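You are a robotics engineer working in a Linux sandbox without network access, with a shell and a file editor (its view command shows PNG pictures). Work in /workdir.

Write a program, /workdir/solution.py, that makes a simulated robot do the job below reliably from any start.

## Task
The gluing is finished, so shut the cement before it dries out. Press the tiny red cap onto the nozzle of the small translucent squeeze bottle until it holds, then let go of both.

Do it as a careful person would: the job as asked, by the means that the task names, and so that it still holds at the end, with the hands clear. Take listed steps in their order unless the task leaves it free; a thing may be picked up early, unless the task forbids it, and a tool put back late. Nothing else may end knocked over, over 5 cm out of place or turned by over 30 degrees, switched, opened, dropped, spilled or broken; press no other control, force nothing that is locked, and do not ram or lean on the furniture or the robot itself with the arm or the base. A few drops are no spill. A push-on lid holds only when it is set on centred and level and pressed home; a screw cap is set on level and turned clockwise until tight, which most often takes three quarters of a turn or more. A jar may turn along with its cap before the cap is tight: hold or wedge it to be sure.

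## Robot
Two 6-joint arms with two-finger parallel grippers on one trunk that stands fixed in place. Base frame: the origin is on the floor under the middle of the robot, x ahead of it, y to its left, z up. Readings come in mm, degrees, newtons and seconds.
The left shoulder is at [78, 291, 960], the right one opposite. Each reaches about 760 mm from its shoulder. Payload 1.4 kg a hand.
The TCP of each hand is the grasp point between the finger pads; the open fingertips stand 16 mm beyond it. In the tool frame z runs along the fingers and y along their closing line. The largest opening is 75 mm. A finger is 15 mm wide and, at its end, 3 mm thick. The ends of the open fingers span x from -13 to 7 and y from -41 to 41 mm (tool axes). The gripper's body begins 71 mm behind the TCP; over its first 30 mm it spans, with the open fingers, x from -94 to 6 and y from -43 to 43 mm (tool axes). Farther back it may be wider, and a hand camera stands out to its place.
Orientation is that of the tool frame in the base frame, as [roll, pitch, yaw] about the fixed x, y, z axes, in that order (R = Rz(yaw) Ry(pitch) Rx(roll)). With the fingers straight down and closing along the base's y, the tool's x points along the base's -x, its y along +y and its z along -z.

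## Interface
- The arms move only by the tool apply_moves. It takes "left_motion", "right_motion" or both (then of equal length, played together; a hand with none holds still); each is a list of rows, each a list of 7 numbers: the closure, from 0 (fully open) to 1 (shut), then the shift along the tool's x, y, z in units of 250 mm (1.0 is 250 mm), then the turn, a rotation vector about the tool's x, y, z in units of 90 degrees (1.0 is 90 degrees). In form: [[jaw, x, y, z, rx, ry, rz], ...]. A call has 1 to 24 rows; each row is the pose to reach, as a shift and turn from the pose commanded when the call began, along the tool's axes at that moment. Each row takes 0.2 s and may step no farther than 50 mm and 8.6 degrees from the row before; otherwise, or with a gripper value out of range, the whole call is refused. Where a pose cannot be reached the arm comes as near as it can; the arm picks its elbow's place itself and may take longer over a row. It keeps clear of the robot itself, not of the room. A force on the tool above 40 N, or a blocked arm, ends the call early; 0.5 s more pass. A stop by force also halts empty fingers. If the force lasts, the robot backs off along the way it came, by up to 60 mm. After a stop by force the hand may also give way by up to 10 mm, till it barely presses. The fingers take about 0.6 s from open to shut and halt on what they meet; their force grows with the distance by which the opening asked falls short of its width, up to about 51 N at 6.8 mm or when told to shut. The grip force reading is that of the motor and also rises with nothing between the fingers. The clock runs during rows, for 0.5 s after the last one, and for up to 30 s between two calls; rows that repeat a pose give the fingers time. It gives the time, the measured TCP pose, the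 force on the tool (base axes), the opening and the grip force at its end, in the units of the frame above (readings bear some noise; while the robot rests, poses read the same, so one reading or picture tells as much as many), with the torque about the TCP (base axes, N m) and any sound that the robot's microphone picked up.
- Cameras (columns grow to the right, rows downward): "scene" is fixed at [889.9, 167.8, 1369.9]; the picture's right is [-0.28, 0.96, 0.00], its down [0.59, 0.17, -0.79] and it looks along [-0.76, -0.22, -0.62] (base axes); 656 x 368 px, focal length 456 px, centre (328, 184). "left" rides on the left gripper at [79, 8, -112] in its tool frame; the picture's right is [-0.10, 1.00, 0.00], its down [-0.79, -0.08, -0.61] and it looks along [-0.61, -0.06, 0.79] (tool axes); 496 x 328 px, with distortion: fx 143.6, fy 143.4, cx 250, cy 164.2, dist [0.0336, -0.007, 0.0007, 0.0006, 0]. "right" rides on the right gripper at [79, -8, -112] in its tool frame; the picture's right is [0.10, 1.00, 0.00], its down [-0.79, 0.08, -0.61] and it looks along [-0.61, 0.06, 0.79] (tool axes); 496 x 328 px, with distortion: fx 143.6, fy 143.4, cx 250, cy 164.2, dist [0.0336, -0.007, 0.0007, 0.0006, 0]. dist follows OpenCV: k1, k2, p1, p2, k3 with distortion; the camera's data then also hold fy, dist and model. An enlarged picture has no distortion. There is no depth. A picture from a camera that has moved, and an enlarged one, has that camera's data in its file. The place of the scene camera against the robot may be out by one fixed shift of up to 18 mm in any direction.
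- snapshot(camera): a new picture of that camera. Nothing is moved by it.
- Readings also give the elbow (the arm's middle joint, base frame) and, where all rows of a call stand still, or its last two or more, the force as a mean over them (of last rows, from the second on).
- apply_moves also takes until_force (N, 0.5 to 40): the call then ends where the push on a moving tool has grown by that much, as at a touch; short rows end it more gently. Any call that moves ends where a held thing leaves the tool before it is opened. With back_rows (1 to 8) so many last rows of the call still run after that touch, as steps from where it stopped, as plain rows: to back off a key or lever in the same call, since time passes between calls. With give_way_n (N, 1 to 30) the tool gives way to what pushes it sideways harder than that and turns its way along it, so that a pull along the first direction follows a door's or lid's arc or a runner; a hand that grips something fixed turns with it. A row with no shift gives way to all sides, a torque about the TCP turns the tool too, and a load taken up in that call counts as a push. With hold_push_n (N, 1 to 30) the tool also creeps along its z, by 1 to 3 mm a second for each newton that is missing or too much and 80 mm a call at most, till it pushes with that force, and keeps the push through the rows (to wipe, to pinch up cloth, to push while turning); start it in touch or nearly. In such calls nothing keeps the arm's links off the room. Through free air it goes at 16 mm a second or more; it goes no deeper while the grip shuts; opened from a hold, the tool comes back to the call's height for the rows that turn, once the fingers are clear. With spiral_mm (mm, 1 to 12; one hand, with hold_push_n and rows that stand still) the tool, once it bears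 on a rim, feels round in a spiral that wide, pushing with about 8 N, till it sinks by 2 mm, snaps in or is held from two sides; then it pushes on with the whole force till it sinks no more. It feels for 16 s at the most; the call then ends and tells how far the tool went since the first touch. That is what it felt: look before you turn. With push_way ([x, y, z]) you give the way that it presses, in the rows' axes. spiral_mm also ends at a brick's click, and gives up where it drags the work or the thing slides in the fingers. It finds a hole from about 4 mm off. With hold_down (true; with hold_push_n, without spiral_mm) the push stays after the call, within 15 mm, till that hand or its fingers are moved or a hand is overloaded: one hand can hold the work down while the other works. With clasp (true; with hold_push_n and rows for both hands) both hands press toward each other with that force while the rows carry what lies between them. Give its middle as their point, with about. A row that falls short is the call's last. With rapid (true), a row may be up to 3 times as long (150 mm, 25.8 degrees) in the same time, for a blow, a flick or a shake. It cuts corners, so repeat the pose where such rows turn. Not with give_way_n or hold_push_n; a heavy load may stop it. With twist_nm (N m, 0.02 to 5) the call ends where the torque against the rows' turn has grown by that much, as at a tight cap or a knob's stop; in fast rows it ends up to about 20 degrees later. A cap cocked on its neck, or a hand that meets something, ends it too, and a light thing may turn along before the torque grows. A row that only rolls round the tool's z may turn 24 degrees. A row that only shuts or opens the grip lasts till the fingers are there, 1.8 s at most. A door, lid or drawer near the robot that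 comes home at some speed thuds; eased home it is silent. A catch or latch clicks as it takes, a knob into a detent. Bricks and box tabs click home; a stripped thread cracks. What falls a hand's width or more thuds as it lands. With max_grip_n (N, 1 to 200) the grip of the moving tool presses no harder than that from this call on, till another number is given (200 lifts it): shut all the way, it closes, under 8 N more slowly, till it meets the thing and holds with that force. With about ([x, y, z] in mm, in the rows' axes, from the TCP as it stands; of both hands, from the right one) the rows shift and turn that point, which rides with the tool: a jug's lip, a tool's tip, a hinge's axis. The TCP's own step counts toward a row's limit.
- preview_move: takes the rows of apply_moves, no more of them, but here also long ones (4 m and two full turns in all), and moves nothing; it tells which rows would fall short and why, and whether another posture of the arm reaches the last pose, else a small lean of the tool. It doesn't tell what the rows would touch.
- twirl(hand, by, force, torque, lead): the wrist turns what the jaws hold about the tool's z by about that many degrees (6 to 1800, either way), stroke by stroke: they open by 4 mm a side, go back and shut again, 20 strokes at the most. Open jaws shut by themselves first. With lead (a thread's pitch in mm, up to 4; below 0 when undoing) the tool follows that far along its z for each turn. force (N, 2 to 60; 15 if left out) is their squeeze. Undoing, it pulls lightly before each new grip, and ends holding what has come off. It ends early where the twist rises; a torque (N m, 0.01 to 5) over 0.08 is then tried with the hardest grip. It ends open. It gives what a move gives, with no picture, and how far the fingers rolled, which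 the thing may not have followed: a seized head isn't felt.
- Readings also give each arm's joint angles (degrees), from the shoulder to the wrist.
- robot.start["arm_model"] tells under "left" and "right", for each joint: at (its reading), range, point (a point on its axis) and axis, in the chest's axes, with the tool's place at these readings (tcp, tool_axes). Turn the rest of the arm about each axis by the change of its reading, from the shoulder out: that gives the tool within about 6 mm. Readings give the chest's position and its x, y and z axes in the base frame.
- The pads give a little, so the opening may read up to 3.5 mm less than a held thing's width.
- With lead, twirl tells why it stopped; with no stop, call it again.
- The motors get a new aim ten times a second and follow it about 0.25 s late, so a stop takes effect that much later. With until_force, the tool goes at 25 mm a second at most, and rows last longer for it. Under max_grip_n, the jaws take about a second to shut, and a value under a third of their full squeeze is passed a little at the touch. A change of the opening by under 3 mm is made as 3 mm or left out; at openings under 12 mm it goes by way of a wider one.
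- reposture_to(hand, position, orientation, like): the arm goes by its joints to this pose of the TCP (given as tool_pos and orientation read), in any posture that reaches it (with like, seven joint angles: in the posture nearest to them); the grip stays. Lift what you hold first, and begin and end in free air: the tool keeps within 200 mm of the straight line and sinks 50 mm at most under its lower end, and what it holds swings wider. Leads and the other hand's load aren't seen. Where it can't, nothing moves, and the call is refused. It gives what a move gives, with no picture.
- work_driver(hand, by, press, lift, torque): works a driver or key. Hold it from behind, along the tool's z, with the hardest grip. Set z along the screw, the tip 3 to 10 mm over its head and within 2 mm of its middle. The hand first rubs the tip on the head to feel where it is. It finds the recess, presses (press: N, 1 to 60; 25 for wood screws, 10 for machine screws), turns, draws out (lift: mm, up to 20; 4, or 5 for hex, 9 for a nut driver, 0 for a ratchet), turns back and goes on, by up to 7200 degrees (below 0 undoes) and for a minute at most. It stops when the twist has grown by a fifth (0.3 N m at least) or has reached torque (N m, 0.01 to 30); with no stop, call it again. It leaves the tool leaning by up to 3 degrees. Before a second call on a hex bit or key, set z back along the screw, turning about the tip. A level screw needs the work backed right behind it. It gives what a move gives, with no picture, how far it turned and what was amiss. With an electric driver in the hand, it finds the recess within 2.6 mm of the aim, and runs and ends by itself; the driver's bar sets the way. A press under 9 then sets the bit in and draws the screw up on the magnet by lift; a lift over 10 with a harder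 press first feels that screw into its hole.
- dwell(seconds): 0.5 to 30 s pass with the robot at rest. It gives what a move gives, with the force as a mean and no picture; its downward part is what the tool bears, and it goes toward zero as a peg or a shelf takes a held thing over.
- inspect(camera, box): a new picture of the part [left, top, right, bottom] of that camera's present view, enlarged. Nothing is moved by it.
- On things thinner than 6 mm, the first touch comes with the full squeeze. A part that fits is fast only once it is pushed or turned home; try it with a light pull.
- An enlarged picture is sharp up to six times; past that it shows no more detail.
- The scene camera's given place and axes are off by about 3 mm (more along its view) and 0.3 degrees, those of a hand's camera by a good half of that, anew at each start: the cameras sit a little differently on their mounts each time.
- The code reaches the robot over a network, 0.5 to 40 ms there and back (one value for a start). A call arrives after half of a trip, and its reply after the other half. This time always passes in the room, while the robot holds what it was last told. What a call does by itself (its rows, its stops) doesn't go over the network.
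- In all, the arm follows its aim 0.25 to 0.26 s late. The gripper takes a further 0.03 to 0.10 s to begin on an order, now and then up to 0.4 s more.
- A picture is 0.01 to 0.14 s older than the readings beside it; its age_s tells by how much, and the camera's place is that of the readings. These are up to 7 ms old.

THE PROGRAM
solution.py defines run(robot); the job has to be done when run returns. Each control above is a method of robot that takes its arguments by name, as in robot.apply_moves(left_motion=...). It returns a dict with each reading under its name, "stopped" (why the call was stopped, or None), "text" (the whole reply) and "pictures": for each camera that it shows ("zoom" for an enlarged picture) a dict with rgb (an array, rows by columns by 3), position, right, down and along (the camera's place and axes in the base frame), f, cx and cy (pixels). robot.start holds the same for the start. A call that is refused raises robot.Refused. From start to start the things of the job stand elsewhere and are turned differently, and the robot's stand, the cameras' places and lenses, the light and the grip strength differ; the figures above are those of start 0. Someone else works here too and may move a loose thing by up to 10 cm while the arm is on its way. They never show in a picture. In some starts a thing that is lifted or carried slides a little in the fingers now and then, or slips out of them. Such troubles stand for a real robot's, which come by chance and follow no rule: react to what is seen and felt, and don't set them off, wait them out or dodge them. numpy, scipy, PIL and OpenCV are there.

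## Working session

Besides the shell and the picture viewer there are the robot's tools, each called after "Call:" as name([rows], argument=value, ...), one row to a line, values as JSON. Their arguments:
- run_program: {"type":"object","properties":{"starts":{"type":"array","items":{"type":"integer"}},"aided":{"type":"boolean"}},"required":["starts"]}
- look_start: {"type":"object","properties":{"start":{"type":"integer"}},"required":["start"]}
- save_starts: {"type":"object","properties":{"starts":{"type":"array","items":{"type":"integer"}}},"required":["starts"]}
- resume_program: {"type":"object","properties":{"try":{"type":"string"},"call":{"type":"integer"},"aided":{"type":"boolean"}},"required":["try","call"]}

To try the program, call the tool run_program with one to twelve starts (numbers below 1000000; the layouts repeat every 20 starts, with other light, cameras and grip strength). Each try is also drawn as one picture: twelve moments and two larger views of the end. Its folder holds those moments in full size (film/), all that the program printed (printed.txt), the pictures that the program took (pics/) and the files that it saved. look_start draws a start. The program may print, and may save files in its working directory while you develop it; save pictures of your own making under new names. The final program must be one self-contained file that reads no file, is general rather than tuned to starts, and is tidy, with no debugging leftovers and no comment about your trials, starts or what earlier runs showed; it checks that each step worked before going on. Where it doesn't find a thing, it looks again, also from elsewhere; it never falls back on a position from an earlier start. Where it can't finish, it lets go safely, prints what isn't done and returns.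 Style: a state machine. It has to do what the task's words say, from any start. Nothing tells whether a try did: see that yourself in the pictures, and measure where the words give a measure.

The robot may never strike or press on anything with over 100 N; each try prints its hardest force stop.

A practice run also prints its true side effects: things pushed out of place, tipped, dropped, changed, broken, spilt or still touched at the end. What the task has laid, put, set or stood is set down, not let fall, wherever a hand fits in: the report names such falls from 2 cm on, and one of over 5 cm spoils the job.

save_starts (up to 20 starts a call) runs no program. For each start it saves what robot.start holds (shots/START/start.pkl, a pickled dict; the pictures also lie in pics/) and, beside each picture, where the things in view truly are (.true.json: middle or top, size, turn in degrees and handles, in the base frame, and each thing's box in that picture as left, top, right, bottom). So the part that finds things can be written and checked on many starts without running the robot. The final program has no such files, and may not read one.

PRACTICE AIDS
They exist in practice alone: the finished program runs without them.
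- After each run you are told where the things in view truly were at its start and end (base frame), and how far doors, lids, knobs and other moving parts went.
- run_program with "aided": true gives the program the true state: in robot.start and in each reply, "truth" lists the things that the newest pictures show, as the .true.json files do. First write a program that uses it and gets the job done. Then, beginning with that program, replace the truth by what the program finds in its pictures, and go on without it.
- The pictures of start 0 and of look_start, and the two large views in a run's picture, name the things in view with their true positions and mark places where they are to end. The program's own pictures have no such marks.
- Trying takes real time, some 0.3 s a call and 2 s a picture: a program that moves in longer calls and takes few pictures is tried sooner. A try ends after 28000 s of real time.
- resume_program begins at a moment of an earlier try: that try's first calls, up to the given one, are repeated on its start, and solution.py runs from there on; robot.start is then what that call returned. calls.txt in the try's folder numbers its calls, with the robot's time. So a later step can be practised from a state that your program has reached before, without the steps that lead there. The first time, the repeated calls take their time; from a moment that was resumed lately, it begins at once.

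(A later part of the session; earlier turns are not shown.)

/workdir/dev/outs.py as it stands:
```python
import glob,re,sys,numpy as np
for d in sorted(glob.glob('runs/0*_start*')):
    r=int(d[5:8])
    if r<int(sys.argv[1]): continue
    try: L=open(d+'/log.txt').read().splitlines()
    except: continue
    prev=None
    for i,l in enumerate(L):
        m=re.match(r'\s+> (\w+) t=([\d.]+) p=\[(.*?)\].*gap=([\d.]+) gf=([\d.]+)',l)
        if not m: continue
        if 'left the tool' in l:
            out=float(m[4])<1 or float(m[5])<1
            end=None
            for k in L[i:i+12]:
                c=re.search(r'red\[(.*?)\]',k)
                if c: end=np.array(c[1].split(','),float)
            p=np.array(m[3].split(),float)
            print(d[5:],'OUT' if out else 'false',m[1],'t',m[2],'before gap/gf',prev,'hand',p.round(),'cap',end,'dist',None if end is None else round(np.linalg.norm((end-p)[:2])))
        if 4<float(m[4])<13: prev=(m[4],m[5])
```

Call:
run_program(starts=[700,702,703,706,708,709,712,713,714,715,716,719], aided=true)

```text
start 700: the program ran to its end; ended at 133 s after 86 calls; force stops 0; side effects: none; picture: runs/072_start700/film.png
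truly, at the start (base frame, mm): squeeze bottle of plastic cement middle [337.0, 43.0, 791.0], turned 175.0 degrees; square yellow-rimmed tray middle [469.0, 346.0, 760.0], turned -42.0 degrees; red cap of the cement bottle middle [573.0, -49.0, 756.0], turned -45.0 degrees
truly, at the end (base frame, mm): squeeze bottle of plastic cement middle [338.0, 44.0, 791.0], turned 175.0 degrees; red cap of the cement bottle middle [338.0, 44.0, 834.0], turned -14.0 degrees; square yellow-rimmed tray middle [469.0, 346.0, 760.0], turned -42.0 degrees
Setback in carry: test drop.
The cap is pressed onto the bottle.

start 702: the program ran to its end; ended at 360 s after 221 calls; force stops 0; side effects: glue cap was dropped, not set down; picture: runs/072_start702/film.png
truly, at the start (base frame, mm): squeeze bottle of plastic cement middle [475.0, 2.0, 791.0], turned -86.0 degrees; red cap of the cement bottle middle [573.0, -49.0, 756.0], turned -45.0 degrees; square yellow-rimmed tray middle [469.0, 346.0, 760.0], turned -42.0 degrees
truly, at the end (base frame, mm): squeeze bottle of plastic cement middle [475.0, 2.0, 791.0], turned -86.0 degrees; square yellow-rimmed tray middle [469.0, 346.0, 760.0], turned -42.0 degrees; red cap of the cement bottle middle [475.0, 2.0, 834.0], turned 114.0 degrees
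truly, parts that move: thumb key of the lighter slides from 0 (shut) to 5 (open) mm: -0 at the start, -0 to -0 on the way, -0 at the end
Setback in carry: test drop.
Setback in align: the right arm stopped short.
Setback in align: it is unclear how the cap sits in the fingers.
Setback in put_down: the right arm stopped short.
Setback in put_down: the right arm stopped short.
The cap is pressed onto the bottle.

start 703: the program ran to its end; ended at 154 s after 99 calls; force stops 0; side effects: none; picture: runs/072_start703/film.png
truly, at the start (base frame, mm): squeeze bottle of plastic cement middle [556.0, 19.0, 791.0], turned 150.0 degrees; square yellow-rimmed tray middle [504.0, 381.0, 760.0], turned -42.0 degrees
truly, at the end (base frame, mm): squeeze bottle of plastic cement middle [557.0, 19.0, 791.0], turned 150.0 degrees; square yellow-rimmed tray middle [504.0, 381.0, 760.0], turned -42.0 degrees; red cap of the cement bottle middle [557.0, 19.0, 834.0], turned -102.0 degrees
truly, parts that move: thumb key of the lighter slides from 0 (shut) to 5 (open) mm: -0 at the start, -0 to -0 on the way, -0 at the end
Setback in carry: test drop.
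The cap is pressed onto the bottle.

start 706: the program ran to its end; ended at 125 s after 84 calls; force stops 0; side effects: none; picture: runs/072_start706/film.png
truly, at the start (base frame, mm): squeeze bottle of plastic cement middle [414.0, -19.0, 791.0], turned -83.0 degrees; square yellow-rimmed tray middle [433.0, 311.0, 760.0], turned -42.0 degrees; red cap of the cement bottle middle [537.0, -85.0, 756.0], turned -45.0 degrees
truly, at the end (base frame, mm): squeeze bottle of plastic cement middle [414.0, -19.0, 791.0], turned -83.0 degrees; square yellow-rimmed tray middle [433.0, 311.0, 760.0], turned -42.0 degrees; red cap of the cement bottle middle [414.0, -19.0, 834.0], turned -38.0 degrees; sponge middle [304.0, 658.0, 769.0]; mobile phone middle [577.0, 464.0, 754.0], turned 23.0 degrees
truly, parts that move: thumb key of the lighter slides from 0 (shut) to 5 (open) mm: -0 at the start, -0 to -0 on the way, -0 at the end
Setback in carry: test drop.
The cap is pressed onto the bottle.

start 708: the program ran to its end; ended at 155 s after 104 calls; force stops 0; side effects: none; picture: runs/072_start708/film.png
truly, at the start (base frame, mm): squeeze bottle of plastic cement middle [639.0, 30.0, 791.0], turned 175.0 degrees; square yellow-rimmed tray middle [539.0, 346.0, 760.0], turned -42.0 degrees
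truly, at the end (base frame, mm): squeeze bottle of plastic cement middle [640.0, 30.0, 791.0], turned 175.0 degrees; square yellow-rimmed tray middle [539.0, 346.0, 760.0], turned -42.0 degrees
truly, parts that move: thumb key of the lighter slides from 0 (shut) to 5 (open) mm: -0 at the start, -0 to -0 on the way, -0 at the end
Setback in carry: test drop.
The cap is pressed onto the bottle.

start 709: the program ran to its end; ended at 142 s after 89 calls; force stops 0; side effects: none; picture: runs/072_start709/film.png
truly, at the start (base frame, mm): squeeze bottle of plastic cement middle [613.0, 101.0, 791.0], turned 117.0 degrees; square yellow-rimmed tray middle [504.0, 310.0, 760.0], turned -42.0 degrees
truly, at the end (base frame, mm): squeeze bottle of plastic cement middle [614.0, 101.0, 791.0], turned 117.0 degrees; square yellow-rimmed tray middle [504.0, 310.0, 760.0], turned -42.0 degrees; red cap of the cement bottle middle [614.0, 101.0, 834.0], turned -31.0 degrees; sponge middle [375.0, 658.0, 769.0]
Setback in carry: test drop.
The cap is pressed onto the bottle.

start 712: the program ran to its end; ended at 129 s after 87 calls; force stops 0; side effects: none; picture: runs/072_start712/film.png
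truly, at the start (base frame, mm): squeeze bottle of plastic cement middle [466.0, 8.0, 791.0], turned 62.0 degrees; red cap of the cement bottle middle [573.0, -120.0, 756.0], turned -45.0 degrees; square yellow-rimmed tray middle [469.0, 275.0, 760.0], turned -42.0 degrees
truly, at the end (base frame, mm): squeeze bottle of plastic cement middle [467.0, 8.0, 791.0], turned 62.0 degrees; square yellow-rimmed tray middle [469.0, 275.0, 760.0], turned -42.0 degrees; red cap of the cement bottle middle [467.0, 8.0, 834.0], turned -29.0 degrees; sponge middle [339.0, 622.0, 769.0]; mobile phone middle [612.0, 429.0, 754.0], turned 23.0 degrees
Setback in carry: test drop.
The cap is pressed onto the bottle.

start 713: the program ran to its end; ended at 139 s after 95 calls; force stops 0; side effects: none; picture: runs/072_start713/film.png
truly, at the start (base frame, mm): squeeze bottle of plastic cement middle [513.0, -103.0, 791.0], turned -153.0 degrees; red cap of the cement bottle middle [573.0, -120.0, 756.0], turned -45.0 degrees; square yellow-rimmed tray middle [469.0, 275.0, 760.0], turned -42.0 degrees
truly, at the end (base frame, mm): squeeze bottle of plastic cement middle [514.0, -103.0, 791.0], turned -153.0 degrees; square yellow-rimmed tray middle [469.0, 275.0, 760.0], turned -42.0 degrees; red cap of the cement bottle middle [514.0, -103.0, 834.0], turned -29.0 degrees; sponge middle [339.0, 622.0, 769.0]; mobile phone middle [612.0, 429.0, 754.0], turned 23.0 degrees
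Setback in carry: test drop.
The cap is pressed onto the bottle.

start 714: the program ran to its end; ended at 135 s after 88 calls; force stops 0; side effects: none; picture: runs/072_start714/film.png
truly, at the start (base frame, mm): squeeze bottle of plastic cement middle [512.0, -7.0, 791.0], turned -169.0 degrees; square yellow-rimmed tray middle [433.0, 311.0, 760.0], turned -42.0 degrees
truly, at the end (base frame, mm): squeeze bottle of plastic cement middle [512.0, -7.0, 791.0], turned -169.0 degrees; square yellow-rimmed tray middle [433.0, 311.0, 760.0], turned -42.0 degrees; red cap of the cement bottle middle [512.0, -7.0, 834.0], turned -46.0 degrees; sponge middle [304.0, 658.0, 769.0]; mobile phone middle [577.0, 464.0, 754.0], turned 23.0 degrees
truly, parts that move: thumb key of the lighter slides from 0 (shut) to 5 (open) mm: -0 at the start, -0 to -0 on the way, -0 at the end
Setback in carry: test drop.
The cap is pressed onto the bottle.

start 715: the program ran to its end; ended at 181 s after 118 calls; force stops 0; side effects: none; picture: runs/072_start715/film.png
truly, at the start (base frame, mm): squeeze bottle of plastic cement middle [530.0, -102.0, 791.0], turned 80.0 degrees; red cap of the cement bottle middle [608.0, -85.0, 756.0], turned -45.0 degrees; square yellow-rimmed tray middle [504.0, 310.0, 760.0], turned -42.0 degrees
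truly, at the end (base frame, mm): squeeze bottle of plastic cement middle [529.0, -106.0, 791.0], turned 80.0 degrees; square yellow-rimmed tray middle [504.0, 310.0, 760.0], turned -42.0 degrees; red cap of the cement bottle middle [529.0, -106.0, 834.0], turned 6.0 degrees; sponge middle [375.0, 658.0, 769.0]
Setback in carry: test drop.
Setback in grasp: a pose is out of the right arm's reach.
The cap is pressed onto the bottle.

start 716: the program ran to its end; ended at 145 s after 94 calls; force stops 0; side effects: none; picture: runs/072_start716/film.png
truly, at the start (base frame, mm): squeeze bottle of plastic cement middle [523.0, -14.0, 791.0], turned 145.0 degrees; square yellow-rimmed tray middle [433.0, 310.0, 760.0], turned -42.0 degrees; red cap of the cement bottle middle [537.0, -85.0, 756.0], turned -45.0 degrees
truly, at the end (base frame, mm): squeeze bottle of plastic cement middle [524.0, -14.0, 791.0], turned 145.0 degrees; square yellow-rimmed tray middle [433.0, 310.0, 760.0], turned -42.0 degrees; red cap of the cement bottle middle [524.0, -14.0, 834.0], turned -101.0 degrees; sponge middle [304.0, 658.0, 769.0]; mobile phone middle [577.0, 464.0, 754.0], turned 23.0 degrees
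truly, parts that move: thumb key of the lighter slides from 0 (shut) to 5 (open) mm: -0 at the start, -0 to -0 on the way, -0 at the end
Setback in carry: test drop.
The cap is pressed onto the bottle.

start 719: the program ran to its end; ended at 320 s after 235 calls; force stops 0; side effects: glue cap on the floor; picture: runs/072_start719/film.png
truly, at the start (base frame, mm): squeeze bottle of plastic cement middle [435.0, -76.0, 791.0], turned -91.0 degrees; red cap of the cement bottle middle [573.0, -120.0, 756.0], turned -45.0 degrees; square yellow-rimmed tray middle [469.0, 275.0, 760.0], turned -42.0 degrees
truly, at the end (base frame, mm): squeeze bottle of plastic cement middle [435.0, -76.0, 791.0], turned -91.0 degrees; square yellow-rimmed tray middle [469.0, 275.0, 760.0], turned -42.0 degrees; mobile phone middle [612.0, 429.0, 754.0], turned 23.0 degrees
Setback in carry: test drop.
Setback in carry: the right arm stopped short.
Setback in grasp: the hand has no room at the cap as it lies.
Setback in put_down: the left arm stopped short.
The cap can't be found.
Not done: the cap isn't pressed onto the bottle.
```

```bash
cd /workdir; ls; ls dev; python3 dev/outs.py 72
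```

```text
dev
pics
runs
shots
solution.py
start0
build.py
closes.py
core.py
core2.py
core_v1.py
core_v12.py
core_v13.py
core_v14.py
core_v2.py
core_v3.py
core_v5.py
core_v6.py
core_v7.py
core_v8.py
core_v9.py
dbg.py
dbg2.py
ds.py
e1.py
e10.py
e11.py
e2.py
e3.py
e4.py
e5.py
e6.py
e7.py
e8.py
e9.py
ed.py
fake.py
final_v9.py
g1.py
g2.py
g3.py
g4.py
g5.py
g6.py
g7.py
g8.py
g9.py
job.py
job_v1.py
job_v12.py
job_v13.py
job_v14.py
job_v2.py
job_v3.py
job_v5.py
job_v6.py
job_v7.py
job_v8.py
job_v9.py
kicks.py
kin.py
last.sh
lg.sh
lib.py
m1.py
m2.py
m3.py
mc.py
mc2.py
mont.py
moved.py
n1.py
outs.py
p1.py
p2.py
pic.py
pn.py
q1.py
q2.py
q3.py
q4.py
q5.py
q6.py
q7.py
q8.py
r1.py
r2.py
s1.py
s2.py
s3.py
slides.py
stat.py
sum.sh
t1.py
t2.py
t3.py
t4.py
t5.py
vis.py
x1.py
x10.py
x11.py
x12.py
x13.py
x14.py
x15.py
x16.py
x17.py
x18.py
x19.py
x2.py
x21.py
x22.py
x3.py
x4.py
x5.py
x6.py
x7.py
x8.py
x9.py
072_start702 false right t 103.7 before gap/gf ('7.9', '3.5') hand [473.  -2. 854.] cap [473.   0. 862.] dist 2
072_start702 OUT right t 148.2 before gap/gf ('5.9', '5.8') hand [522. -78. 892.] cap [503. -70. 754.] dist 20
072_start702 OUT right t 198.5 before gap/gf ('8.3', '5.8') hand [497. -75. 881.] cap [518. -12. 754.] dist 67
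072_start719 OUT right t 74.7 before gap/gf ('7.8', '7.2') hand [ 556. -127.  862.] cap [ 587. -156.  754.] dist 43
072_start719 OUT left t 230.8 before gap/gf ('6.1', '6.5') hand [567. -95. 866.] cap None dist None
```

```bash
cd /workdir; cat dev/job.py
```

```text
def red_specks(view):
    """Places on the table where a thing of about the cap's size is redder than its ground, the likeliest first."""
    red = cv2.GaussianBlur(np.log((view.rgb[..., 0] + 25) / (view.rgb[..., 1:].max(-1) + 25)), (0, 0), 0.8)
    excess = cv2.morphologyEx(red, cv2.MORPH_TOPHAT, np.ones((21, 21)))
    count, labels, stats, centres = cv2.connectedComponentsWithStats(((excess > 0.14) & (red > 0.1)).astype(np.uint8))
    specks = []
    for label in range(1, count):
        p = view.at_height(centres[label], TABLE_Z + 6)
        if abs(p - WORK_AREA).max() < 350 and 12 < stats[label, 4] / view.scale(p) ** 2 < 450:
            specks.append((np.linalg.norm(p - WORK_AREA) / 2000 - min(excess[labels == label].max(), 0.4), p))
    return [p for _, p in sorted(specks, key=lambda speck: speck[0])]


def red_patches(view, near):
    """Middles of the red patches of about the cap's size in an enlarged view, the nearest to that point first."""
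    red = (cv2.GaussianBlur(view.redness(), (0, 0), 0.7) > 0.45).astype(np.uint8)
    _, _, stats, centres = cv2.connectedComponentsWithStats(red)
    sized = [centre for centre, area in zip(centres[1:], stats[1:, 4]) if 12 < area / view.scale(near) ** 2 < 260]
    return sorted((view.at_depth(centre, near) for centre in sized), key=lambda p: np.linalg.norm(p - near))


def standing(body):
    return body.axis[2] > 0.5


def lying(body):
    return abs(body.axis[2]) <= 0.5


def on_nozzle(cap):
    return cap.foot[2] > TABLE_Z + BOTTLE_HEIGHT / 2


def lying_axis(heading):
    """The axis of a cap on its side whose mouth points that way."""
    return -unit(heading_vector(heading) + LYING_SLOPE * UP)


def fit_resting_cap(view, middle, axis, slack):
    """The cap fitted from that pose. Its match is marked down where its tilt is more than slack degrees amiss."""
    cap = fit_cap(view, Body(CAP, middle - axis * CAP[-1, 1] / 2, axis), roll_sd=0.07, pitch_sd=0.07, range_sd=20)
    cap.match -= max(abs(angle_between(cap.axis, UP) - angle_between(axis, UP)) - slack, 0) / 35
    return cap


def fit_held_cap(view, spot):
    """The cap fitted between the fingers. Being a cone, it may have rolled till it lies flat on either pad."""
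    def fit(roll):
        axis = turn(unit(spot.middle - view.position) * roll) @ spot.axis
        cap = Body(CAP, spot.foot + 3 * (spot.axis - axis), axis)
        return fit_cap(view, cap, (6, 4, 3, 2, 2), shaded=True, roll_sd=0.07, pitch_sd=0.001, range_sd=0.3)

    cap = fit(0)
    return cap if cap.match > 0.55 else max(cap, fit(-0.09), fit(0.09), key=lambda other: other.match)


def measure_cap(camera, guess, within, least_match=0.6):
    """The cap within so many mm of guess, however it rests, from an enlarged picture; None if there is none."""
    view = camera.zoom(guess.middle, 2 * within + 20)
    if view is None:
        return None
    slack = 9 if camera.arm else 2
    for middle in red_patches(view, guess.middle)[:3]:
        cap = fit_resting_cap(view, middle, guess.axis, slack)
        if cap.match < 0.85:
            axes = UP, -UP, *map(lying_axis, range(0, 360, 30))
            cap = max(cap, *(fit_resting_cap(view, middle, axis, slack) for axis in axes), key=lambda fit: fit.match)
        log("   cap", camera.name, bd(cap))  #D
        if cap.match > least_match and abs(view.depth(cap.middle) / view.depth(middle) - 1) < 0.2:
            return cap
    return None


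def pinned_to_bore(view, bottle, **options):
    """The bottle fitted again with its tip on the nozzle's dark bore, if that shows."""
    bore, contrast = find_bore(view, bottle.top, bottle.axis, 1.8)
    log("      bore", contrast, (bore - view.project(bottle.top)) / view.scale(bottle.top))  #D
    return fit_bottle(view, bottle, (1, 0.7), pin=bore, **options) if contrast > 0.12 else bottle


def measure_bottle(camera, guess, within, least_match=0.55):
    """The bottle within so many mm of guess, from an enlarged picture; None if there is none."""
    view = camera.zoom(guess.middle + 4 * UP, 2 * within + 90)
    if view is None:
        return None
    spot = spot_outline(view, guess, within, rough=True)
    bottle = fit_bottle(view, spot, range_sd=15)
    log("   bottle", camera.name, spot.match, bd(bottle))  #D
    if spot.match < 0.45 or bottle.match < least_match or angle_between(bottle.axis, UP) > 12:
        return None
    return pinned_to_bore(view, bottle)


def track_bottle(view, bottle, bare):
    """The bottle in a close view of its head, where it may have shifted a little, and how well it shows."""
    upright = dict(roll_sd=0.001, pitch_sd=0.001, range_sd=0.05)
    spot = spot_outline(view, bottle, 8)
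    bottle = fit_bottle(view, spot, (1.2, 0.8, 0.5), **upright)
    log("   track", spot.match, bd(bottle))  #D
    return pinned_to_bore(view, bottle, **upright) if bare else bottle, spot.match


def seated(bottle):
    """The cap as it sits on that bottle."""
    return Body(CAP, bottle.top - SEAT_DEPTH * bottle.axis, bottle.axis)


def shows_capped(camera, guess):
    """Whether that camera shows the cap down on the nozzle of the bottle that stands near guess."""
    bottle = measure_bottle(camera, guess, 35)
    cap = bottle and measure_cap(camera, seated(bottle), 10)
    if cap is None or not standing(cap):
        return False
    view, home = camera.last, seated(bottle).foot
    log("verify", np.linalg.norm(view.at_depth(view.project(cap.foot), home) - home))  #D
    aside = np.linalg.norm(view.at_depth(view.project(cap.foot), home) - home)
    return aside < 3.5 and abs(view.depth(cap.foot) / view.depth(home) - 1) < 0.09


def on_table(body, eye=None):
    """The body at rest on the table: straight below where it was seen, or along the sight from eye."""
    z, axis = (TABLE_Z, UP) if standing(body) else (TABLE_Z + CAP[-1, 1], -UP)
    if lying(body):
        z, axis = TABLE_Z + LYING_HEIGHT, lying_axis(heading_of(-body.axis))
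    foot = body.foot if eye is None else eye + (body.foot - eye) * (z - eye[2]) / (body.foot[2] - eye[2])
    return Body(body.profile, [foot[0], foot[1], z], axis, body.match)


def room_from_bottle(bottle, centres, radii):
    """The least distance between some balls and the bottle."""
    if bottle is None:
        return np.inf
    off = centres - bottle.foot
    r, z = np.hypot(off[:, 0], off[:, 1]), off[:, 2]
    return min((np.hypot(np.maximum(r - radius, 0), np.maximum(z - height, 0)) - radii).min()
               for radius, height in ((21, 54), (10, 70), (4, BOTTLE_HEIGHT)))


def room_from_tray(tray, centres, radii):
    """The least distance between some balls and the tray."""
    if tray is None:
        return np.inf
    aside = np.maximum([-cv2.pointPolygonTest(tray, (float(x), float(y)), True) for x, y in centres[:, :2]], 0)
    return (np.hypot(aside, np.maximum(centres[:, 2] - TABLE_Z - RIM_HEIGHT, 0)) - radii).min()


def grasp_point(cap, R):
    """The TCP's place for taking a standing cap just above its flare, or a fallen one with its mouth left free."""
    if standing(cap):
        return cap.foot + 3.8 * cap.axis - unit(R[:, 2] * [1, 1, 0]) - R @ CORNER
    lower, upper = sorted((R @ CORNER, R @ FAR_CORNER), key=lambda corner: corner[2])
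    return cap.foot + 6.5 * cap.axis - 1.5 * unit((upper - lower) * [1, 1, 0]) - 2.9 * UP - lower


def above(arm, p):
    """The place at travelling height from which the tool slants down to p."""
    return p + (TRAVEL_Z - p[2]) * (UP - 0.3 * heading_vector(arm.bearing(p)))


def strain(q, shortfalls=0):
    """A cost for joint angles that stretch the arm out, or for a pose that has none. Each shortfall raises it."""
    bend = 2 if q is None else q[2]
    return (max(50 - bend, 0) + shortfalls * max(70 - bend, 0)) / 4


class Job:
    """The states of the job. Each does one step, checks it and returns the next state, or raises a Setback."""

    def __init__(self, robot):
        self.scene = Camera(robot, "scene")
        self.senses = Senses(robot.start)
        self.arms = [Arm(robot, self.senses, side) for side in ("right", "left")]
        self.worker, self.watcher = self.arms
        self.cap = self.bottle = None       # where they rest
        self.first_place = None             # where the cap was first found
        self.tray = None                    # its outline
        self.heading = self.lean = None     # how the worker takes the cap
        self.held = None                    # the cap in the worker's tool axes
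        self.seen = self.watched = None     # the bottle as the worker's and the watcher's camera place it
        self.hover = None                   # the worker's joint angles over the nozzle, while the cap is down on it
        self.height = None                  # how high the cap hovers over the nozzle
        self.patience = 0                   # how many more setbacks the present hold is worth
        self.done = False
        self.calibrated, self.grasps_tried, self.watches = set(), [], 0

    # Finding the things.

    def park(self, arm):
        q = arm.need(arm.points[0] + [200, 0, 80], hand_axes(0, 0), arm.home)
        if abs(q - arm.aim).max() > 1:
            arm.rise(TRAVEL_Z)
            arm.move(q)

    def travel(self, arm, p, R):
        """Goes up and over to a high pose, by way of the parking place if the hand would dip near the bottle."""
        arm.rise(TRAVEL_Z)
        q = arm.reaches(p, R)
        q = arm.need(p, R) if q is None else q
        if min(room_from_bottle(self.bottle, *arm.balls(at)) for at in np.linspace(arm.aim, q, 12)) < 15:
            log("VIA PARK")  #D
            self.park(arm)
        arm.move(q)

    def overlook(self, arm, point):
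        """Turns the hand's camera on a point of the table from some way off."""
        heading = arm.bearing(point)
        distance = np.clip(np.linalg.norm((point - arm.points[0])[:2]) - 170, 230, 480)
        p = arm.points[0] * [1, 1, 0] + distance * heading_vector(heading) + (TRAVEL_Z + 20) * UP
        self.travel(arm, p, hand_axes(heading, 20))

    def lookouts(self):
        """Cameras to search with, each brought into place when its turn comes."""
        self.park(self.watcher)
        if self.held:
            self.worker.rise(TRAVEL_Z)
            yield self.scene
        self.park(self.worker)
        yield self.scene
        for ahead, aside in ((80, 50), (-80, -50), (150, -100), (0, 180)):
            for arm, side in zip(self.arms, (-1, 1)):
                arm.gap = arm.gap if self.held and arm is self.worker else OPENING
                self.overlook(arm, WORK_AREA + [ahead, side * aside, 0])
                yield from (self.scene, arm.camera)
                self.park(arm)

    def find_bottle(self, camera, view):
        for foot, _ in spot_bottles(view, WORK_AREA, 350, 4)[:3]:
            bottle = measure_bottle(camera, Body(BOTTLE, foot), 25, least_match=0.7)
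            if bottle:
                return on_table(bottle, view.position if camera is self.scene else None)
        return None

    def find_cap(self, camera, view):
        if self.bottle and shows_capped(camera, self.bottle):
            return seated(self.bottle)
        for middle in red_specks(view)[:5]:
            cap = measure_cap(camera, Body(CAP, middle - 6 * UP), 15, least_match=0.8)
            if cap:
                return on_table(cap, view.position if camera is self.scene else None)
        return None

    def survey(self):
        """Finds the bottle, and the cap unless it is in the hand, with one camera after another."""
        self.bottle = self.seen = self.watched = None
        for camera in self.lookouts():
            view = camera.look()
            self.tray = spot_tray(view) if camera is self.scene else self.tray
            self.bottle = self.bottle or self.find_bottle(camera, view)
            if self.bottle and self.held:
                return self.carry
            self.cap = self.cap or (None if self.held else self.find_cap(camera, view))
            log("survey", bd(self.cap), bd(self.bottle))  #D
            if self.bottle and self.cap:
                self.first_place = self.cap.foot if self.first_place is None else self.first_place
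                self.done = self.senses.snap and on_nozzle(self.cap)
                return self.retire if self.done else self.plan
        print("The", "cap" if self.bottle else "bottle", "can't be found.")
        return self.give_up

    # Picking up the cap.

    def room_for(self, centres, radii):
        return min(room_from_bottle(self.bottle, centres, radii), room_from_tray(self.tray, centres, radii))

    def room_at(self, arm, p, R):
        """How much room the hand has on its way down to that pose; None if there is none or it is out of reach."""
        top = above(arm, p)
        way = np.vstack([p, p + 15 * UP, np.linspace(p + 30 * UP, top, 4)])
        room = min(self.room_for(at + HAND[:, :3] @ R.T, HAND[:, 3]) for at in way)
        if room > -3 and all(arm.reaches(at, R) is not None for at in (p + 30 * UP, p, top)):
            return room
        return None

    def clearance(self, arm, cap, R):
        """How much room the hand and its camera's sight of the cap have for that grasp; None if there is none."""
        p = grasp_point(cap, R)
        room = self.room_at(arm, p, R)
        sight = np.linspace(p + R @ arm.camera.position, cap.middle, 30)
        clear = np.inf if on_nozzle(cap) else 2.5 * self.room_for(sight, 3)
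        return min(room, clear) if room is not None and clear > -3 else None

    def grasps(self, arm):
        """Headings and leans with which that hand might take the cap, and what each costs."""
        if not standing(self.cap):
            # Only the outermost leans leave the hand enough turn to right the cap. Other grasps lay it better.
            if lying(self.cap):
                ways, askews = {0: (46, 52), 180: (-30,), 90: (), 270: ()}, (0, -15, 15, -30, 30)
            else:
                ways, askews = dict.fromkeys(range(0, 360, 20), (46, 52, -30)), (0,)
            for (way, best), askew, lean in itertools.product(ways.items(), askews, (-30, -16, 0, 20, 34, 46, 52)):
                detour = 0 if lean in best else 20 if best else 25
                yield heading_of(-self.cap.axis) + way + askew, lean, abs(lean - 25) / 10 + detour + abs(askew)
            return
        # The arm sags more than it reads, so it may have to reach higher and farther than the nozzle.
        # A grasp that can't reach the nozzle still serves to bring the cap nearer to the other arm.
        bearing = arm.bearing(self.bottle.foot)
        beyond = self.bottle.top + 45 * UP + 15 * heading_vector(bearing)
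        for lean in (22, 28, 34, 38, 42, 46, 49, 52):
            R = hand_axes(bearing, lean)
            cost = abs(lean - 35) / 5 + strain(arm.reaches(beyond, R), arm.shortfalls)
            cost += 30 if arm.reaches(self.bottle.top + 25 * UP, R) is None else 0
            for swing in range(-70, 71, 10):
                yield arm.bearing(self.cap.foot) + swing, lean, cost + abs(swing) / 12
< truncated lines 304-412 >
...eld_cap(), 7))
        held = cap.moved(-R.T @ p, R.T)  #D
        log("hold", held.foot, held.foot - self.held.foot, angle_between(held.axis, self.held.axis), bd(cap))  #D
        if cap.match > 0.43:
            self.held = cap.moved(-R.T @ p, R.T)
        return cap.match > 0.43 or np.mean(view.redness() > 0.45) > 0.06

    def check_hold(self, view=None):
        if not self.measure_hold(view):
            self.patience -= 1
            raise Setback("it is unclear how the cap sits in the fingers")

    # Bringing it over the nozzle.

    def capping_pose(self, bottle, height, most_tilt):
        """The hand's pose that holds the cap so high over the nozzle, tilted only as far as that eases the reach."""
        mouth = bottle.top + height * bottle.axis
        R = hand_axes(self.worker.bearing(self.bottle.foot), self.lean)
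        R = turn_between(R @ self.held.axis, bottle.axis) @ R
        options = []
        for tilt in range(most_tilt + 1):
            leaning = turn(-R[:, 1] * np.radians(tilt)) @ R
            q = self.worker.reaches(mouth - leaning @ self.held.foot, leaning)
            if q is not None:
                options.append((strain(q) + 0.8 * tilt, mouth - leaning @ self.held.foot, leaning))
        if not options:
            self.patience = 0
            self.worker.shortfalls += 1
            raise Setback("the cap can't be brought to the nozzle as it sits in the fingers")
        log("pose", angle_between(min(options, key=lambda o: o[0])[2] @ self.held.axis, bottle.axis), "lean", np.degrees(np.arccos(-min(options, key=lambda o: o[0])[2][2, 2])))  #D
        return min(options, key=lambda option: option[0])[1:]

    def sight_bottle(self, guess, within):
        self.seen = measure_bottle(self.worker.camera, guess, within)
        if self.seen is None:
            raise Setback("the bottle isn't where it was")

    def carry(self):
        arm = self.worker
        if self.patience <= 0:
            return self.put_down
        self.park(self.watcher)
        p, R = self.capping_pose(self.bottle, 25, 12)
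        self.travel(arm, p + (TRAVEL_Z + 10 - p[2]) * (UP - 0.5 * heading_vector(arm.bearing(p))), R)
        self.measure_hold()
        self.sight_bottle(self.bottle, 45)
        arm.glide(*self.capping_pose(self.seen, 26, 12))
        self.sight_bottle(self.seen, 15)
        self.bottle = on_table(self.seen)
        return self.watch

    def viewpoints(self):
        """Joint angles from which the other hand's camera sees the nozzle from the side, the best first."""
        arm, sign = self.watcher, 1 if self.watcher.side == "left" else -1
        centres, radii = self.worker.balls(self.worker.aim)
        sights = (23, 85), (17, 85), (23, 100), (23, 70), (30, 85), (17, 100), (17, 70), (23, 56), (30, 65), (17, 56)
        for distance, (elevation, stereo) in itertools.product((215, 265, 320), sights):
            azimuth = self.worker.bearing(self.bottle.foot) + 180 - sign * stereo
            eye = self.bottle.top + distance * unit(heading_vector(azimuth) + np.tan(np.radians(elevation)) * UP)
            for askew, lean in ((38, 32), (38, 45), (28, 58), (40, 58), (50, 32), (-38, 32), (-38, 45)):
                R = hand_axes(azimuth + 180 + sign * askew, lean)
                q = arm.reaches(eye - R @ arm.camera.position, R)
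                if q is None:
                    continue
                way = [arm.balls(step) for step in np.linspace(arm.aim, q, 16)]
                apart = min((np.linalg.norm(c[:, None] - centres, axis=-1) - r[:, None] - radii).min() for c, r in way)
                room = min(room_from_bottle(self.bottle, *balls) for balls in way)
                log("viewpoint", elevation, stereo, askew, lean, apart, room, q)  #D
                if apart > 25 and room > 30:
                    log("VIEW", distance, elevation, stereo, askew, lean, apart, room)  #D
                    yield q
                    break

    def watch(self):
        """Brings the other hand's camera to where the nozzle shows against a ground that isn't red."""
        self.watches += 1
        for q in itertools.islice(self.viewpoints(), (self.watches - 1) % 3, None):
            self.watcher.move(q)
            self.watched = measure_bottle(self.watcher.camera, self.bottle, 40)
            if self.watched:
                view = self.watcher.camera.last
                across = unit(np.cross(UP, self.watched.top - view.position))
                around = [self.watched.top + x * across + z * UP for x in range(-9, 10, 2) for z in range(-6, 15, 2)]
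                if np.mean(sample(view.redness(), view.project(around)) > 0.45) < 0.03:
                    return self.align
            else:
                self.sight_bottle(self.seen, 15)
        raise Setback("the other hand gets no clear view of the nozzle")

    def offset(self):
        """From the nozzle's tip to the cap's mouth, as the two hands' cameras see it together.

        The view from the side also tells the held cap's pitch."""
        views = [arm.camera.zoom(bottle.top - 3 * UP, 62)
                 for arm, bottle in ((self.worker, self.seen), (self.watcher, self.watched))]
        bottles, shown = zip(*(track_bottle(view, bottle, self.hover is None) if view else (None, 0)
                               for view, bottle in zip(views, (self.seen, self.watched))))
        if min(shown) < 0.28 or max(shown) < 0.48:
            raise Setback("the nozzle is lost from sight")
        self.seen, self.watched = bottles
        self.check_hold(views[0])
        to_watcher = turn_between(self.seen.axis, self.watched.axis)
        spot = spot_held_cap(views[1], self.held_cap().moved(-self.seen.top).moved(self.watched.top, to_watcher), 13)
        from_side = fit_cap(views[1], spot, (5, 3, 2, 2), roll_sd=0.15, pitch_sd=0.001, range_sd=0.1, below=FREE_HEIGHT)
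        log("   side", spot.match, bd(from_side))  #D
        if from_side.match < 0.4:
            raise Setback("the cap doesn't show from the side")
        self.held.axis = self.worker.pose()[1].T @ to_watcher.T @ from_side.axis
        rows, values = [], []
        for view, bottle, cap in zip(views, bottles, (self.held_cap(), from_side)):
            level = turn_between(bottle.axis, UP)
            sight = level @ unit(cap.foot - view.position)
            across = unit(np.cross(UP, sight))
            rows += [across, 0.3 * np.cross(sight, across)]
            values += list(rows[-2:] @ level @ (view.at_depth(view.project(cap.foot), bottle.top) - bottle.top))
        log("   offset", np.linalg.lstsq(np.array(rows), np.array(values), rcond=None)[0])  #D
        return np.linalg.lstsq(np.array(rows), np.array(values), rcond=None)[0]

    def levers(self):
        """How the cap's mouth moves (mm) for a degree of each joint."""
        p, R, points, axes = self.worker.chain(self.worker.angles())
        return np.radians(np.cross(axes, p + R @ self.held.foot - points))

    def align(self):
        """Brings the cap, upright, to where the shoulder joint alone will lower it onto the nozzle."""
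        arm = self.worker
        p, R = self.capping_pose(self.seen, 13, 3)
        arm.settle(p, R)
        self.sight_bottle(self.seen, 15)
        for attempt in range(14):
            offset = self.offset()
            slope = self.levers()[1] / self.levers()[1, 2] - UP
            inward = -0.5 * heading_vector(arm.bearing(p))
            error = (offset - inward - (offset[2] + 1) * slope)[:2]
            tilt = angle_between(self.held_cap().axis, self.seen.axis)
            log("align", offset, error, tilt, arm.sags[-1])  #D
            self.height = offset[2]
            if np.linalg.norm(error) < 0.8 + 0.06 * attempt and 2 < self.height < 8.5 and tilt < 4.5 + 0.1 * attempt:
                return self.insert
            mouth = self.held_cap().foot - offset + inward + (HOVER + 1) * slope + HOVER * UP
            upright = self.capping_pose(self.seen, HOVER, 3)[1]
            if tilt > 4 or angle_between(upright @ self.held.axis, R @ self.held.axis) > 2:
                R = upright
            arm.settle(mouth - R @ self.held.foot, R)
        raise Setback("the cap doesn't come to rest over the nozzle")

    # Pressing it on.

    def swing_shoulder(self, start, degrees):
        """Turns the shoulder joint alone, to so many degrees below the angles start."""
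        goal = start + degrees * SHOULDER
        self.worker.play([*np.linspace(self.worker.aim, goal, 13)[1:], goal, goal])

    def insert(self):
        arm = self.worker
        self.hover = arm.aim
        lag = arm.angles()[1] - arm.aim[1]
        self.swing_shoulder(self.hover, 1.2 + lag + (self.height + SEAT_DEPTH) / -self.levers()[1, 2])
        offset = self.offset()
        log("insert", offset)  #D
        if not self.senses.snap and (offset[2] > -2.5 or np.linalg.norm(offset[:2]) > 2):
            raise Setback("the cap didn't slide onto the nozzle")
        return self.press

    def press(self):
        """Presses and relaxes, harder each time, till the cap snaps. Each joint gives what a straight push takes."""
        arm, rest = self.worker, self.worker.aim
        per_newton = np.degrees(np.degrees(self.levers()) @ -UP / 1000 / STIFFNESS)
        start = arm.pose()[0]  #D
        arm.squeeze(FIRM_GRIP)
        for force in (7, 10, 13, 16):
            arm.play([rest + per_newton * force * share for share in eased(10) + [1] + eased(10)[::-1] + [0]])
            log("press", force, arm.pose()[0] - start)  #D
            if self.senses.snap:
                return self.release
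        arm.squeeze(LIGHT_GRIP)
        raise Setback("the cap didn't snap on")

    def withdraw(self):
        """Takes the cap off the nozzle again. If the bottle comes along, the cap holds after all."""
        down, hover, self.hover = self.worker.aim, self.hover, None
        self.swing_shoulder(hover, -2.0)
        bottle = measure_bottle(self.watcher.camera, self.watched, 25)
        if bottle is None:
            raise Setback("the bottle isn't where it was")
        if bottle.top[2] > self.watched.top[2] + 5:
            self.senses.snap = True
            self.swing_shoulder(down, 0)
            return self.release
        self.watched = bottle
        return self.align if self.patience > 0 else self.put_down

    def release(self):
        """Opens the fingers and lifts them off the way they came."""
        arm, hover = self.worker, self.hover
        arm.grip(22 if hover is None and not self.senses.snap else 40)
        self.held = self.hover = None
        if hover is not None:
            arm.move(hover)
        arm.rise(TABLE_Z + BOTTLE_HEIGHT + 50)
        return self.verify

    def verify(self):
        """The job is done if the cap has snapped home and has stayed there with the fingers open."""
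        looks = (self.watcher.camera, self.watched), (self.worker.camera, self.seen)
        self.done = self.senses.snap and any(guess and shows_capped(camera, guess) for camera, guess in looks)
        return self.retire if self.done else self.survey

    def retire(self):
        self.park(self.watcher)
        self.park(self.worker)
        return None

    # Getting over a setback.

    def recover(self):
        """Goes on from wherever things are now."""
        self.patience -= 1
        if self.done:
            return self.retire
        if self.senses.snap or not self.holding():
            return self.release
        return self.survey if self.hover is None else self.withdraw

    def landings(self):
        """Hand poses that set the held cap down, near the stretch of table that is known to be clear, and their costs.

        It lands mouth down if the hand can turn that far; else it is laid so that a better grasp can follow."""
        upright = np.clip(np.degrees(np.arctan2(-self.held.axis[0], -self.held.axis[2])), -32, 48)
        least_tilt, tilt = (angle_between(hand_axes(0, lean) @ self.held.axis, UP) for lean in (upright, self.lean))
        stands = least_tilt < 28
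        stretch = np.linspace(self.first_place, self.bottle.foot if self.bottle else self.first_place, 12)
        for ahead, aside in itertools.product(range(-120, 61, 30), range(-120, 121, 30)):
            spot = WORK_AREA + [ahead, aside, 0 if stands else LYING_HEIGHT]
            astray = np.linalg.norm(stretch - spot, axis=1).min() ** 2 / 1200
            crowding = max(110 - self.room_for(spot[None], 0), 0) ** 2 / 600
            for swing in range(-120, 121, 20):
                R = hand_axes(self.worker.bearing(spot) + swing, upright if stands or tilt > 125 else self.lean)
                cost = abs(swing) / 30 if stands else abs(heading_of(R @ -self.held.axis)) / 10
                yield cost + astray + crowding, spot - R @ self.held.foot, R

    def can_right(self, cap):
        """Whether a hand would have room for the grasp that rights a cap lying like that."""
        R = hand_axes(heading_of(-cap.axis), 46)
        return any((self.clearance(arm, cap, R) or 0) > 18 for arm in self.arms)

    def put_down(self):
        """Sets the cap on the table, to take it afresh."""
        arm = self.worker
        if not self.holding():
            raise Setback("the cap isn't in the fingers")
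        landings = sorted(self.landings(), key=lambda landing: landing[0])
        for choosy, (_, p, R) in itertools.product((True, False), landings):
            if arm.reaches(p - 14 * UP, R) is not None and (self.room_at(arm, p, R) or 0) > 20:
                landed = self.held.moved(p, R)
                if not (choosy and lying(landed)) or self.can_right(landed):
                    break
        else:
            raise Setback("there is no room to set the cap down")
        log("landing", p, heading_of(-R[:, 0]), "tilt", angle_between(R @ self.held.axis, UP))  #D
        self.park(self.watcher)
        self.travel(arm, above(arm, p), R)
        arm.glide(p + 25 * UP, R)
        arm.glide(p - 14 * UP, R, least_rows=16)
        arm.hold_still()
        arm.grip(40)
        self.held = None
        return self.survey

    def give_up(self):
        """Leaves the cap on the table or on the nozzle, whichever it is nearer to."""
        if self.holding() and self.hover is None:
            self.put_down()
        self.release()
        return self.retire


def run(robot):
    job = Job(robot)
    state, setbacks = job.survey, 0
    while state and setbacks < MOST_SETBACKS + 3:
        log("STATE", state.__name__)  #D
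        try:
            state = state()
        except (Setback, robot.Refused, ValueError, cv2.error) as setback:
            log("SETBACK", setback, __import__("traceback").format_exc() if isinstance(setback, ValueError) else "")  #D
            print(f"Setback in {state.__name__}: {setback}.")
            setbacks += 1
            state = job.recover if setbacks < MOST_SETBACKS else job.give_up
    print("The cap is pressed onto the bottle." if job.done else "Not done: the cap isn't pressed onto the bottle.")
```

```bash
cd /workdir; sed -n 300,415p dev/job.py
```

```text
            cost = abs(lean - 35) / 5 + strain(arm.reaches(beyond, R), arm.shortfalls)
            cost += 30 if arm.reaches(self.bottle.top + 25 * UP, R) is None else 0
            for swing in range(-70, 71, 10):
                yield arm.bearing(self.cap.foot) + swing, lean, cost + abs(swing) / 12

    def plan(self):
        """Chooses an arm and a grasp that clear the bottle, see the cap, and reach it and the nozzle with ease."""
        options = []
        for index, arm in enumerate(self.arms):
            for heading, lean, cost in self.grasps(arm):
                R = hand_axes(heading, lean)
                room = self.clearance(arm, self.cap, R)
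                if room is not None:
                    cost += 2 * index + strain(arm.reaches(grasp_point(self.cap, R) + 30 * UP, R), arm.shortfalls)
                    cost += max(22 - room, 0) ** 2 / 30
                    cost += 5 * sum(tried[0] == index and abs(tried[1] - lean) < 8 for tried in self.grasps_tried)
                    options.append((cost, index, heading, lean))
        if not options or len(self.grasps_tried) > MOST_SETBACKS:
            print("No grasp is left that would bring the cap to the nozzle.")
            return self.give_up
        log("plan", np.array(min(options)))  #D
        _, index, self.heading, self.lean = min(options)
        self.grasps_tried.append((index, self.lean))
        self.worker, self.watcher = self.arms[index], self.arms[1 - index]
        return self.approach

    def calibrate(self, arm):
        """Finds where the hand's camera truly sits, from where the open fingertips show in it."""
        p, R = arm.pose()
        offset = spot_fingers(arm.camera.zoom(p + R @ CORNER, 75), p, R)
        log("fingers", offset)  #D
        if offset is not None:
            arm.camera.position = arm.camera.position - offset
            self.calibrated.add(arm.side)

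    def sight_cap(self, guess, within):
        """The cap as the worker's camera places it, provided that it still rests about as guess has it."""
        cap = measure_cap(self.worker.camera, guess, within)
        if cap is None:
            self.cap = None
            raise Setback("the cap isn't where it was")
        if angle_between(cap.axis, guess.axis) > 22 or np.linalg.norm((cap.foot - guess.foot)[:2]) > 40:
            self.cap = on_table(cap)
            raise Setback("the cap rests otherwise than it seemed")
        return cap

    def approach(self):
        """Goes to above the cap, and makes sure that neither it nor the bottle has been moved meanwhile."""
        arm = self.worker
        self.watcher.gap, arm.gap = 0, OPENING
        self.park(self.watcher)
        self.overlook(arm, self.cap.foot)
        if arm.side not in self.calibrated:
            self.calibrate(arm)
        R = hand_axes(self.heading, self.lean)
        self.travel(arm, above(arm, grasp_point(self.cap, R)), R)
        cap = self.sight_cap(self.cap, 35)
        bottle = self.find_bottle(self.scene, self.scene.look())
        if bottle and np.linalg.norm(bottle.foot - self.bottle.foot) > 25:
            log("BOTTLE MOVED", bd(bottle))  #D
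            self.bottle = bottle
            return self.plan
        self.cap = self.cap.moved(cap.middle - self.cap.middle)
        return self.grasp

    def grasp(self):
        arm, R = self.worker, hand_axes(self.heading, self.lean)
        cap, self.cap = self.cap, None
        arm.grip(22)
        arm.glide(grasp_point(cap, R) + 32 * UP, R)
        cap = self.sight_cap(cap, 20)
        square = turn_between(R[:, 1], unit(R[:, 1] - cap.axis * (cap.axis @ R[:, 1]))) @ R
        choices = (square, R) if abs(cap.axis @ R[:, 1]) < 0.7 else (R,)
        R = next((R for R in choices if not lying(cap) or self.clearance(arm, on_table(cap), R) is not None), None)
        if R is None:
            self.cap = on_table(cap)
            raise Setback("the hand has no room at the cap as it lies")
        for attempt in range(9):
            arm.settle(grasp_point(cap, R) + (0 if attempt else 14) * UP, R)
            cap = self.sight_cap(cap, 12)
            p, R_now = arm.pose()
            error = (grasp_point(cap, R_now) - p) @ np.c_[heading_vector(self.heading), R_now[:, 1], UP]
            log("grasp", error, arm.sags[-1])  #D
            if (abs(error) < np.array([1.8, 1.3, 0.9 if standing(cap) else 1.4]) * (1 + 0.1 * attempt)).all():
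                break
        else:
            raise Setback("the fingers don't come to rest round the cap")
        self.held = cap.moved(-R_now.T @ p, R_now.T)
        self.patience, self.senses.snap = 3 if standing(cap) else 0, False
        arm.pinch()
        log("PINCH", arm.gap, arm.reading("finger_gap"), arm.reading("gripper_force"))  #D
        arm.rise(p[2] + 25)
        if not standing(cap):
            return self.put_down
        self.check_hold()
        return self.carry

    def holding(self):
        gap, force = self.worker.reading("finger_gap"), self.worker.reading("gripper_force")
        return self.held is not None and gap > 4 and force > 1

    def held_cap(self):
        return self.held.moved(*self.worker.pose())

    def measure_hold(self, view=None):
        """Measures how the cap sits in the fingers now, since it may have slid, and tells whether that is clear.

        Its pitch doesn't show from here, and against a red ground the last measure has to stand."""
        if not self.holding():
            raise Setback("the cap isn't in the fingers")
        p, R = self.worker.pose()
        view = view or self.worker.camera.zoom(self.held_cap().middle, 45)
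        cap = fit_held_cap(view, spot_held_cap(view, self.held_cap(), 7))
        held = cap.moved(-R.T @ p, R.T)  #D
        log("hold", held.foot, held.foot - self.held.foot, angle_between(held.axis, self.held.axis), bd(cap))  #D
        if cap.match > 0.43:
```

```bash
cd /workdir; cat dev/x10.py; ls runs | tail -14; cat runs/072_start702/printed.txt; grep -nE "STATE|SETBACK|landing|DROP|drop" runs/072_start702/log.txt | head -120
```

```text
_carry=Job.carry
def carry(self):
    if not hasattr(self,'dropped'):
        self.dropped=True
        a=self.worker; rng=np.random.default_rng(int(a.robot.start['right_tool_pos'][0]*10+a.robot.start['left_joint angles'][0]*1000)%9973)
        p,R=self.capping_pose(self.bottle,25,12)
        a.rise(TRAVEL_Z)
        q=a.need(p+(TRAVEL_Z+10-p[2])*(UP-0.5*heading_vector(a.bearing(p))),R)
        path=a.ramp(q); k=int(rng.integers(1,len(path)//2+1))
        a.play(path[:k]); a.gap=22; a.play(path[k:k+8]); log('DROPPED',st(a))
        raise Setback('test drop')
    return _carry(self)
Job.carry=carry
071_start679
071_start688
072_start700
072_start702
072_start703
072_start706
072_start708
072_start709
072_start712
072_start713
072_start714
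072_start715
072_start716
072_start719
Setback in carry: test drop.
Setback in align: the right arm stopped short.
Setback in align: it is unclear how the cap sits in the fingers.
Setback in put_down: the right arm stopped short.
Setback in put_down: the right arm stopped short.
The cap is pressed onto the bottle.
1:STATE survey
15:STATE plan
17:STATE approach
28:STATE grasp
49:STATE carry
54:DROPPED   > right t=35.1 p=[460.8 -11.1 894.6] F=[4.  2.7 2.1] gap=22.1 gf=0.1 squ[475.0, 2.0, 791.0]t0 red[570.0, -52.0, 756.0]t0
55:SETBACK test drop 
56:STATE recover
57:STATE release
59:STATE verify
60:STATE survey
73:STATE plan
75:STATE approach
84:STATE grasp
115:STATE carry
129:STATE watch
159:STATE align
179:SETBACK the right arm stopped short 
180:STATE recover
181:STATE survey
189:STATE carry
202:STATE watch
229:STATE align
243:SETBACK it is unclear how the cap sits in the fingers 
244:STATE recover
245:STATE survey
253:STATE carry
254:STATE put_down
255:landing [556.19 -61.78 767.65] 25.64 tilt 3.8
258:SETBACK the right arm stopped short 
259:STATE recover
260:STATE release
262:STATE verify
263:STATE survey
277:STATE plan
279:STATE approach
288:STATE grasp
327:STATE put_down
328:landing [559.47 -69.61 766.9 ] -94.36 tilt 13.74
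331:SETBACK the right arm stopped short 
332:STATE recover
333:STATE release
336:STATE verify
337:STATE survey
352:STATE plan
354:STATE approach
363:STATE grasp
382:STATE put_down
383:landing [559.79 -69.65 767.15] -94.36 tilt 9.75
392:STATE survey
407:STATE plan
409:STATE approach
418:STATE grasp
439:STATE carry
453:STATE watch
540:STATE align
570:STATE insert
580:STATE press
584:STATE release
588:STATE verify
595:STATE retire
```

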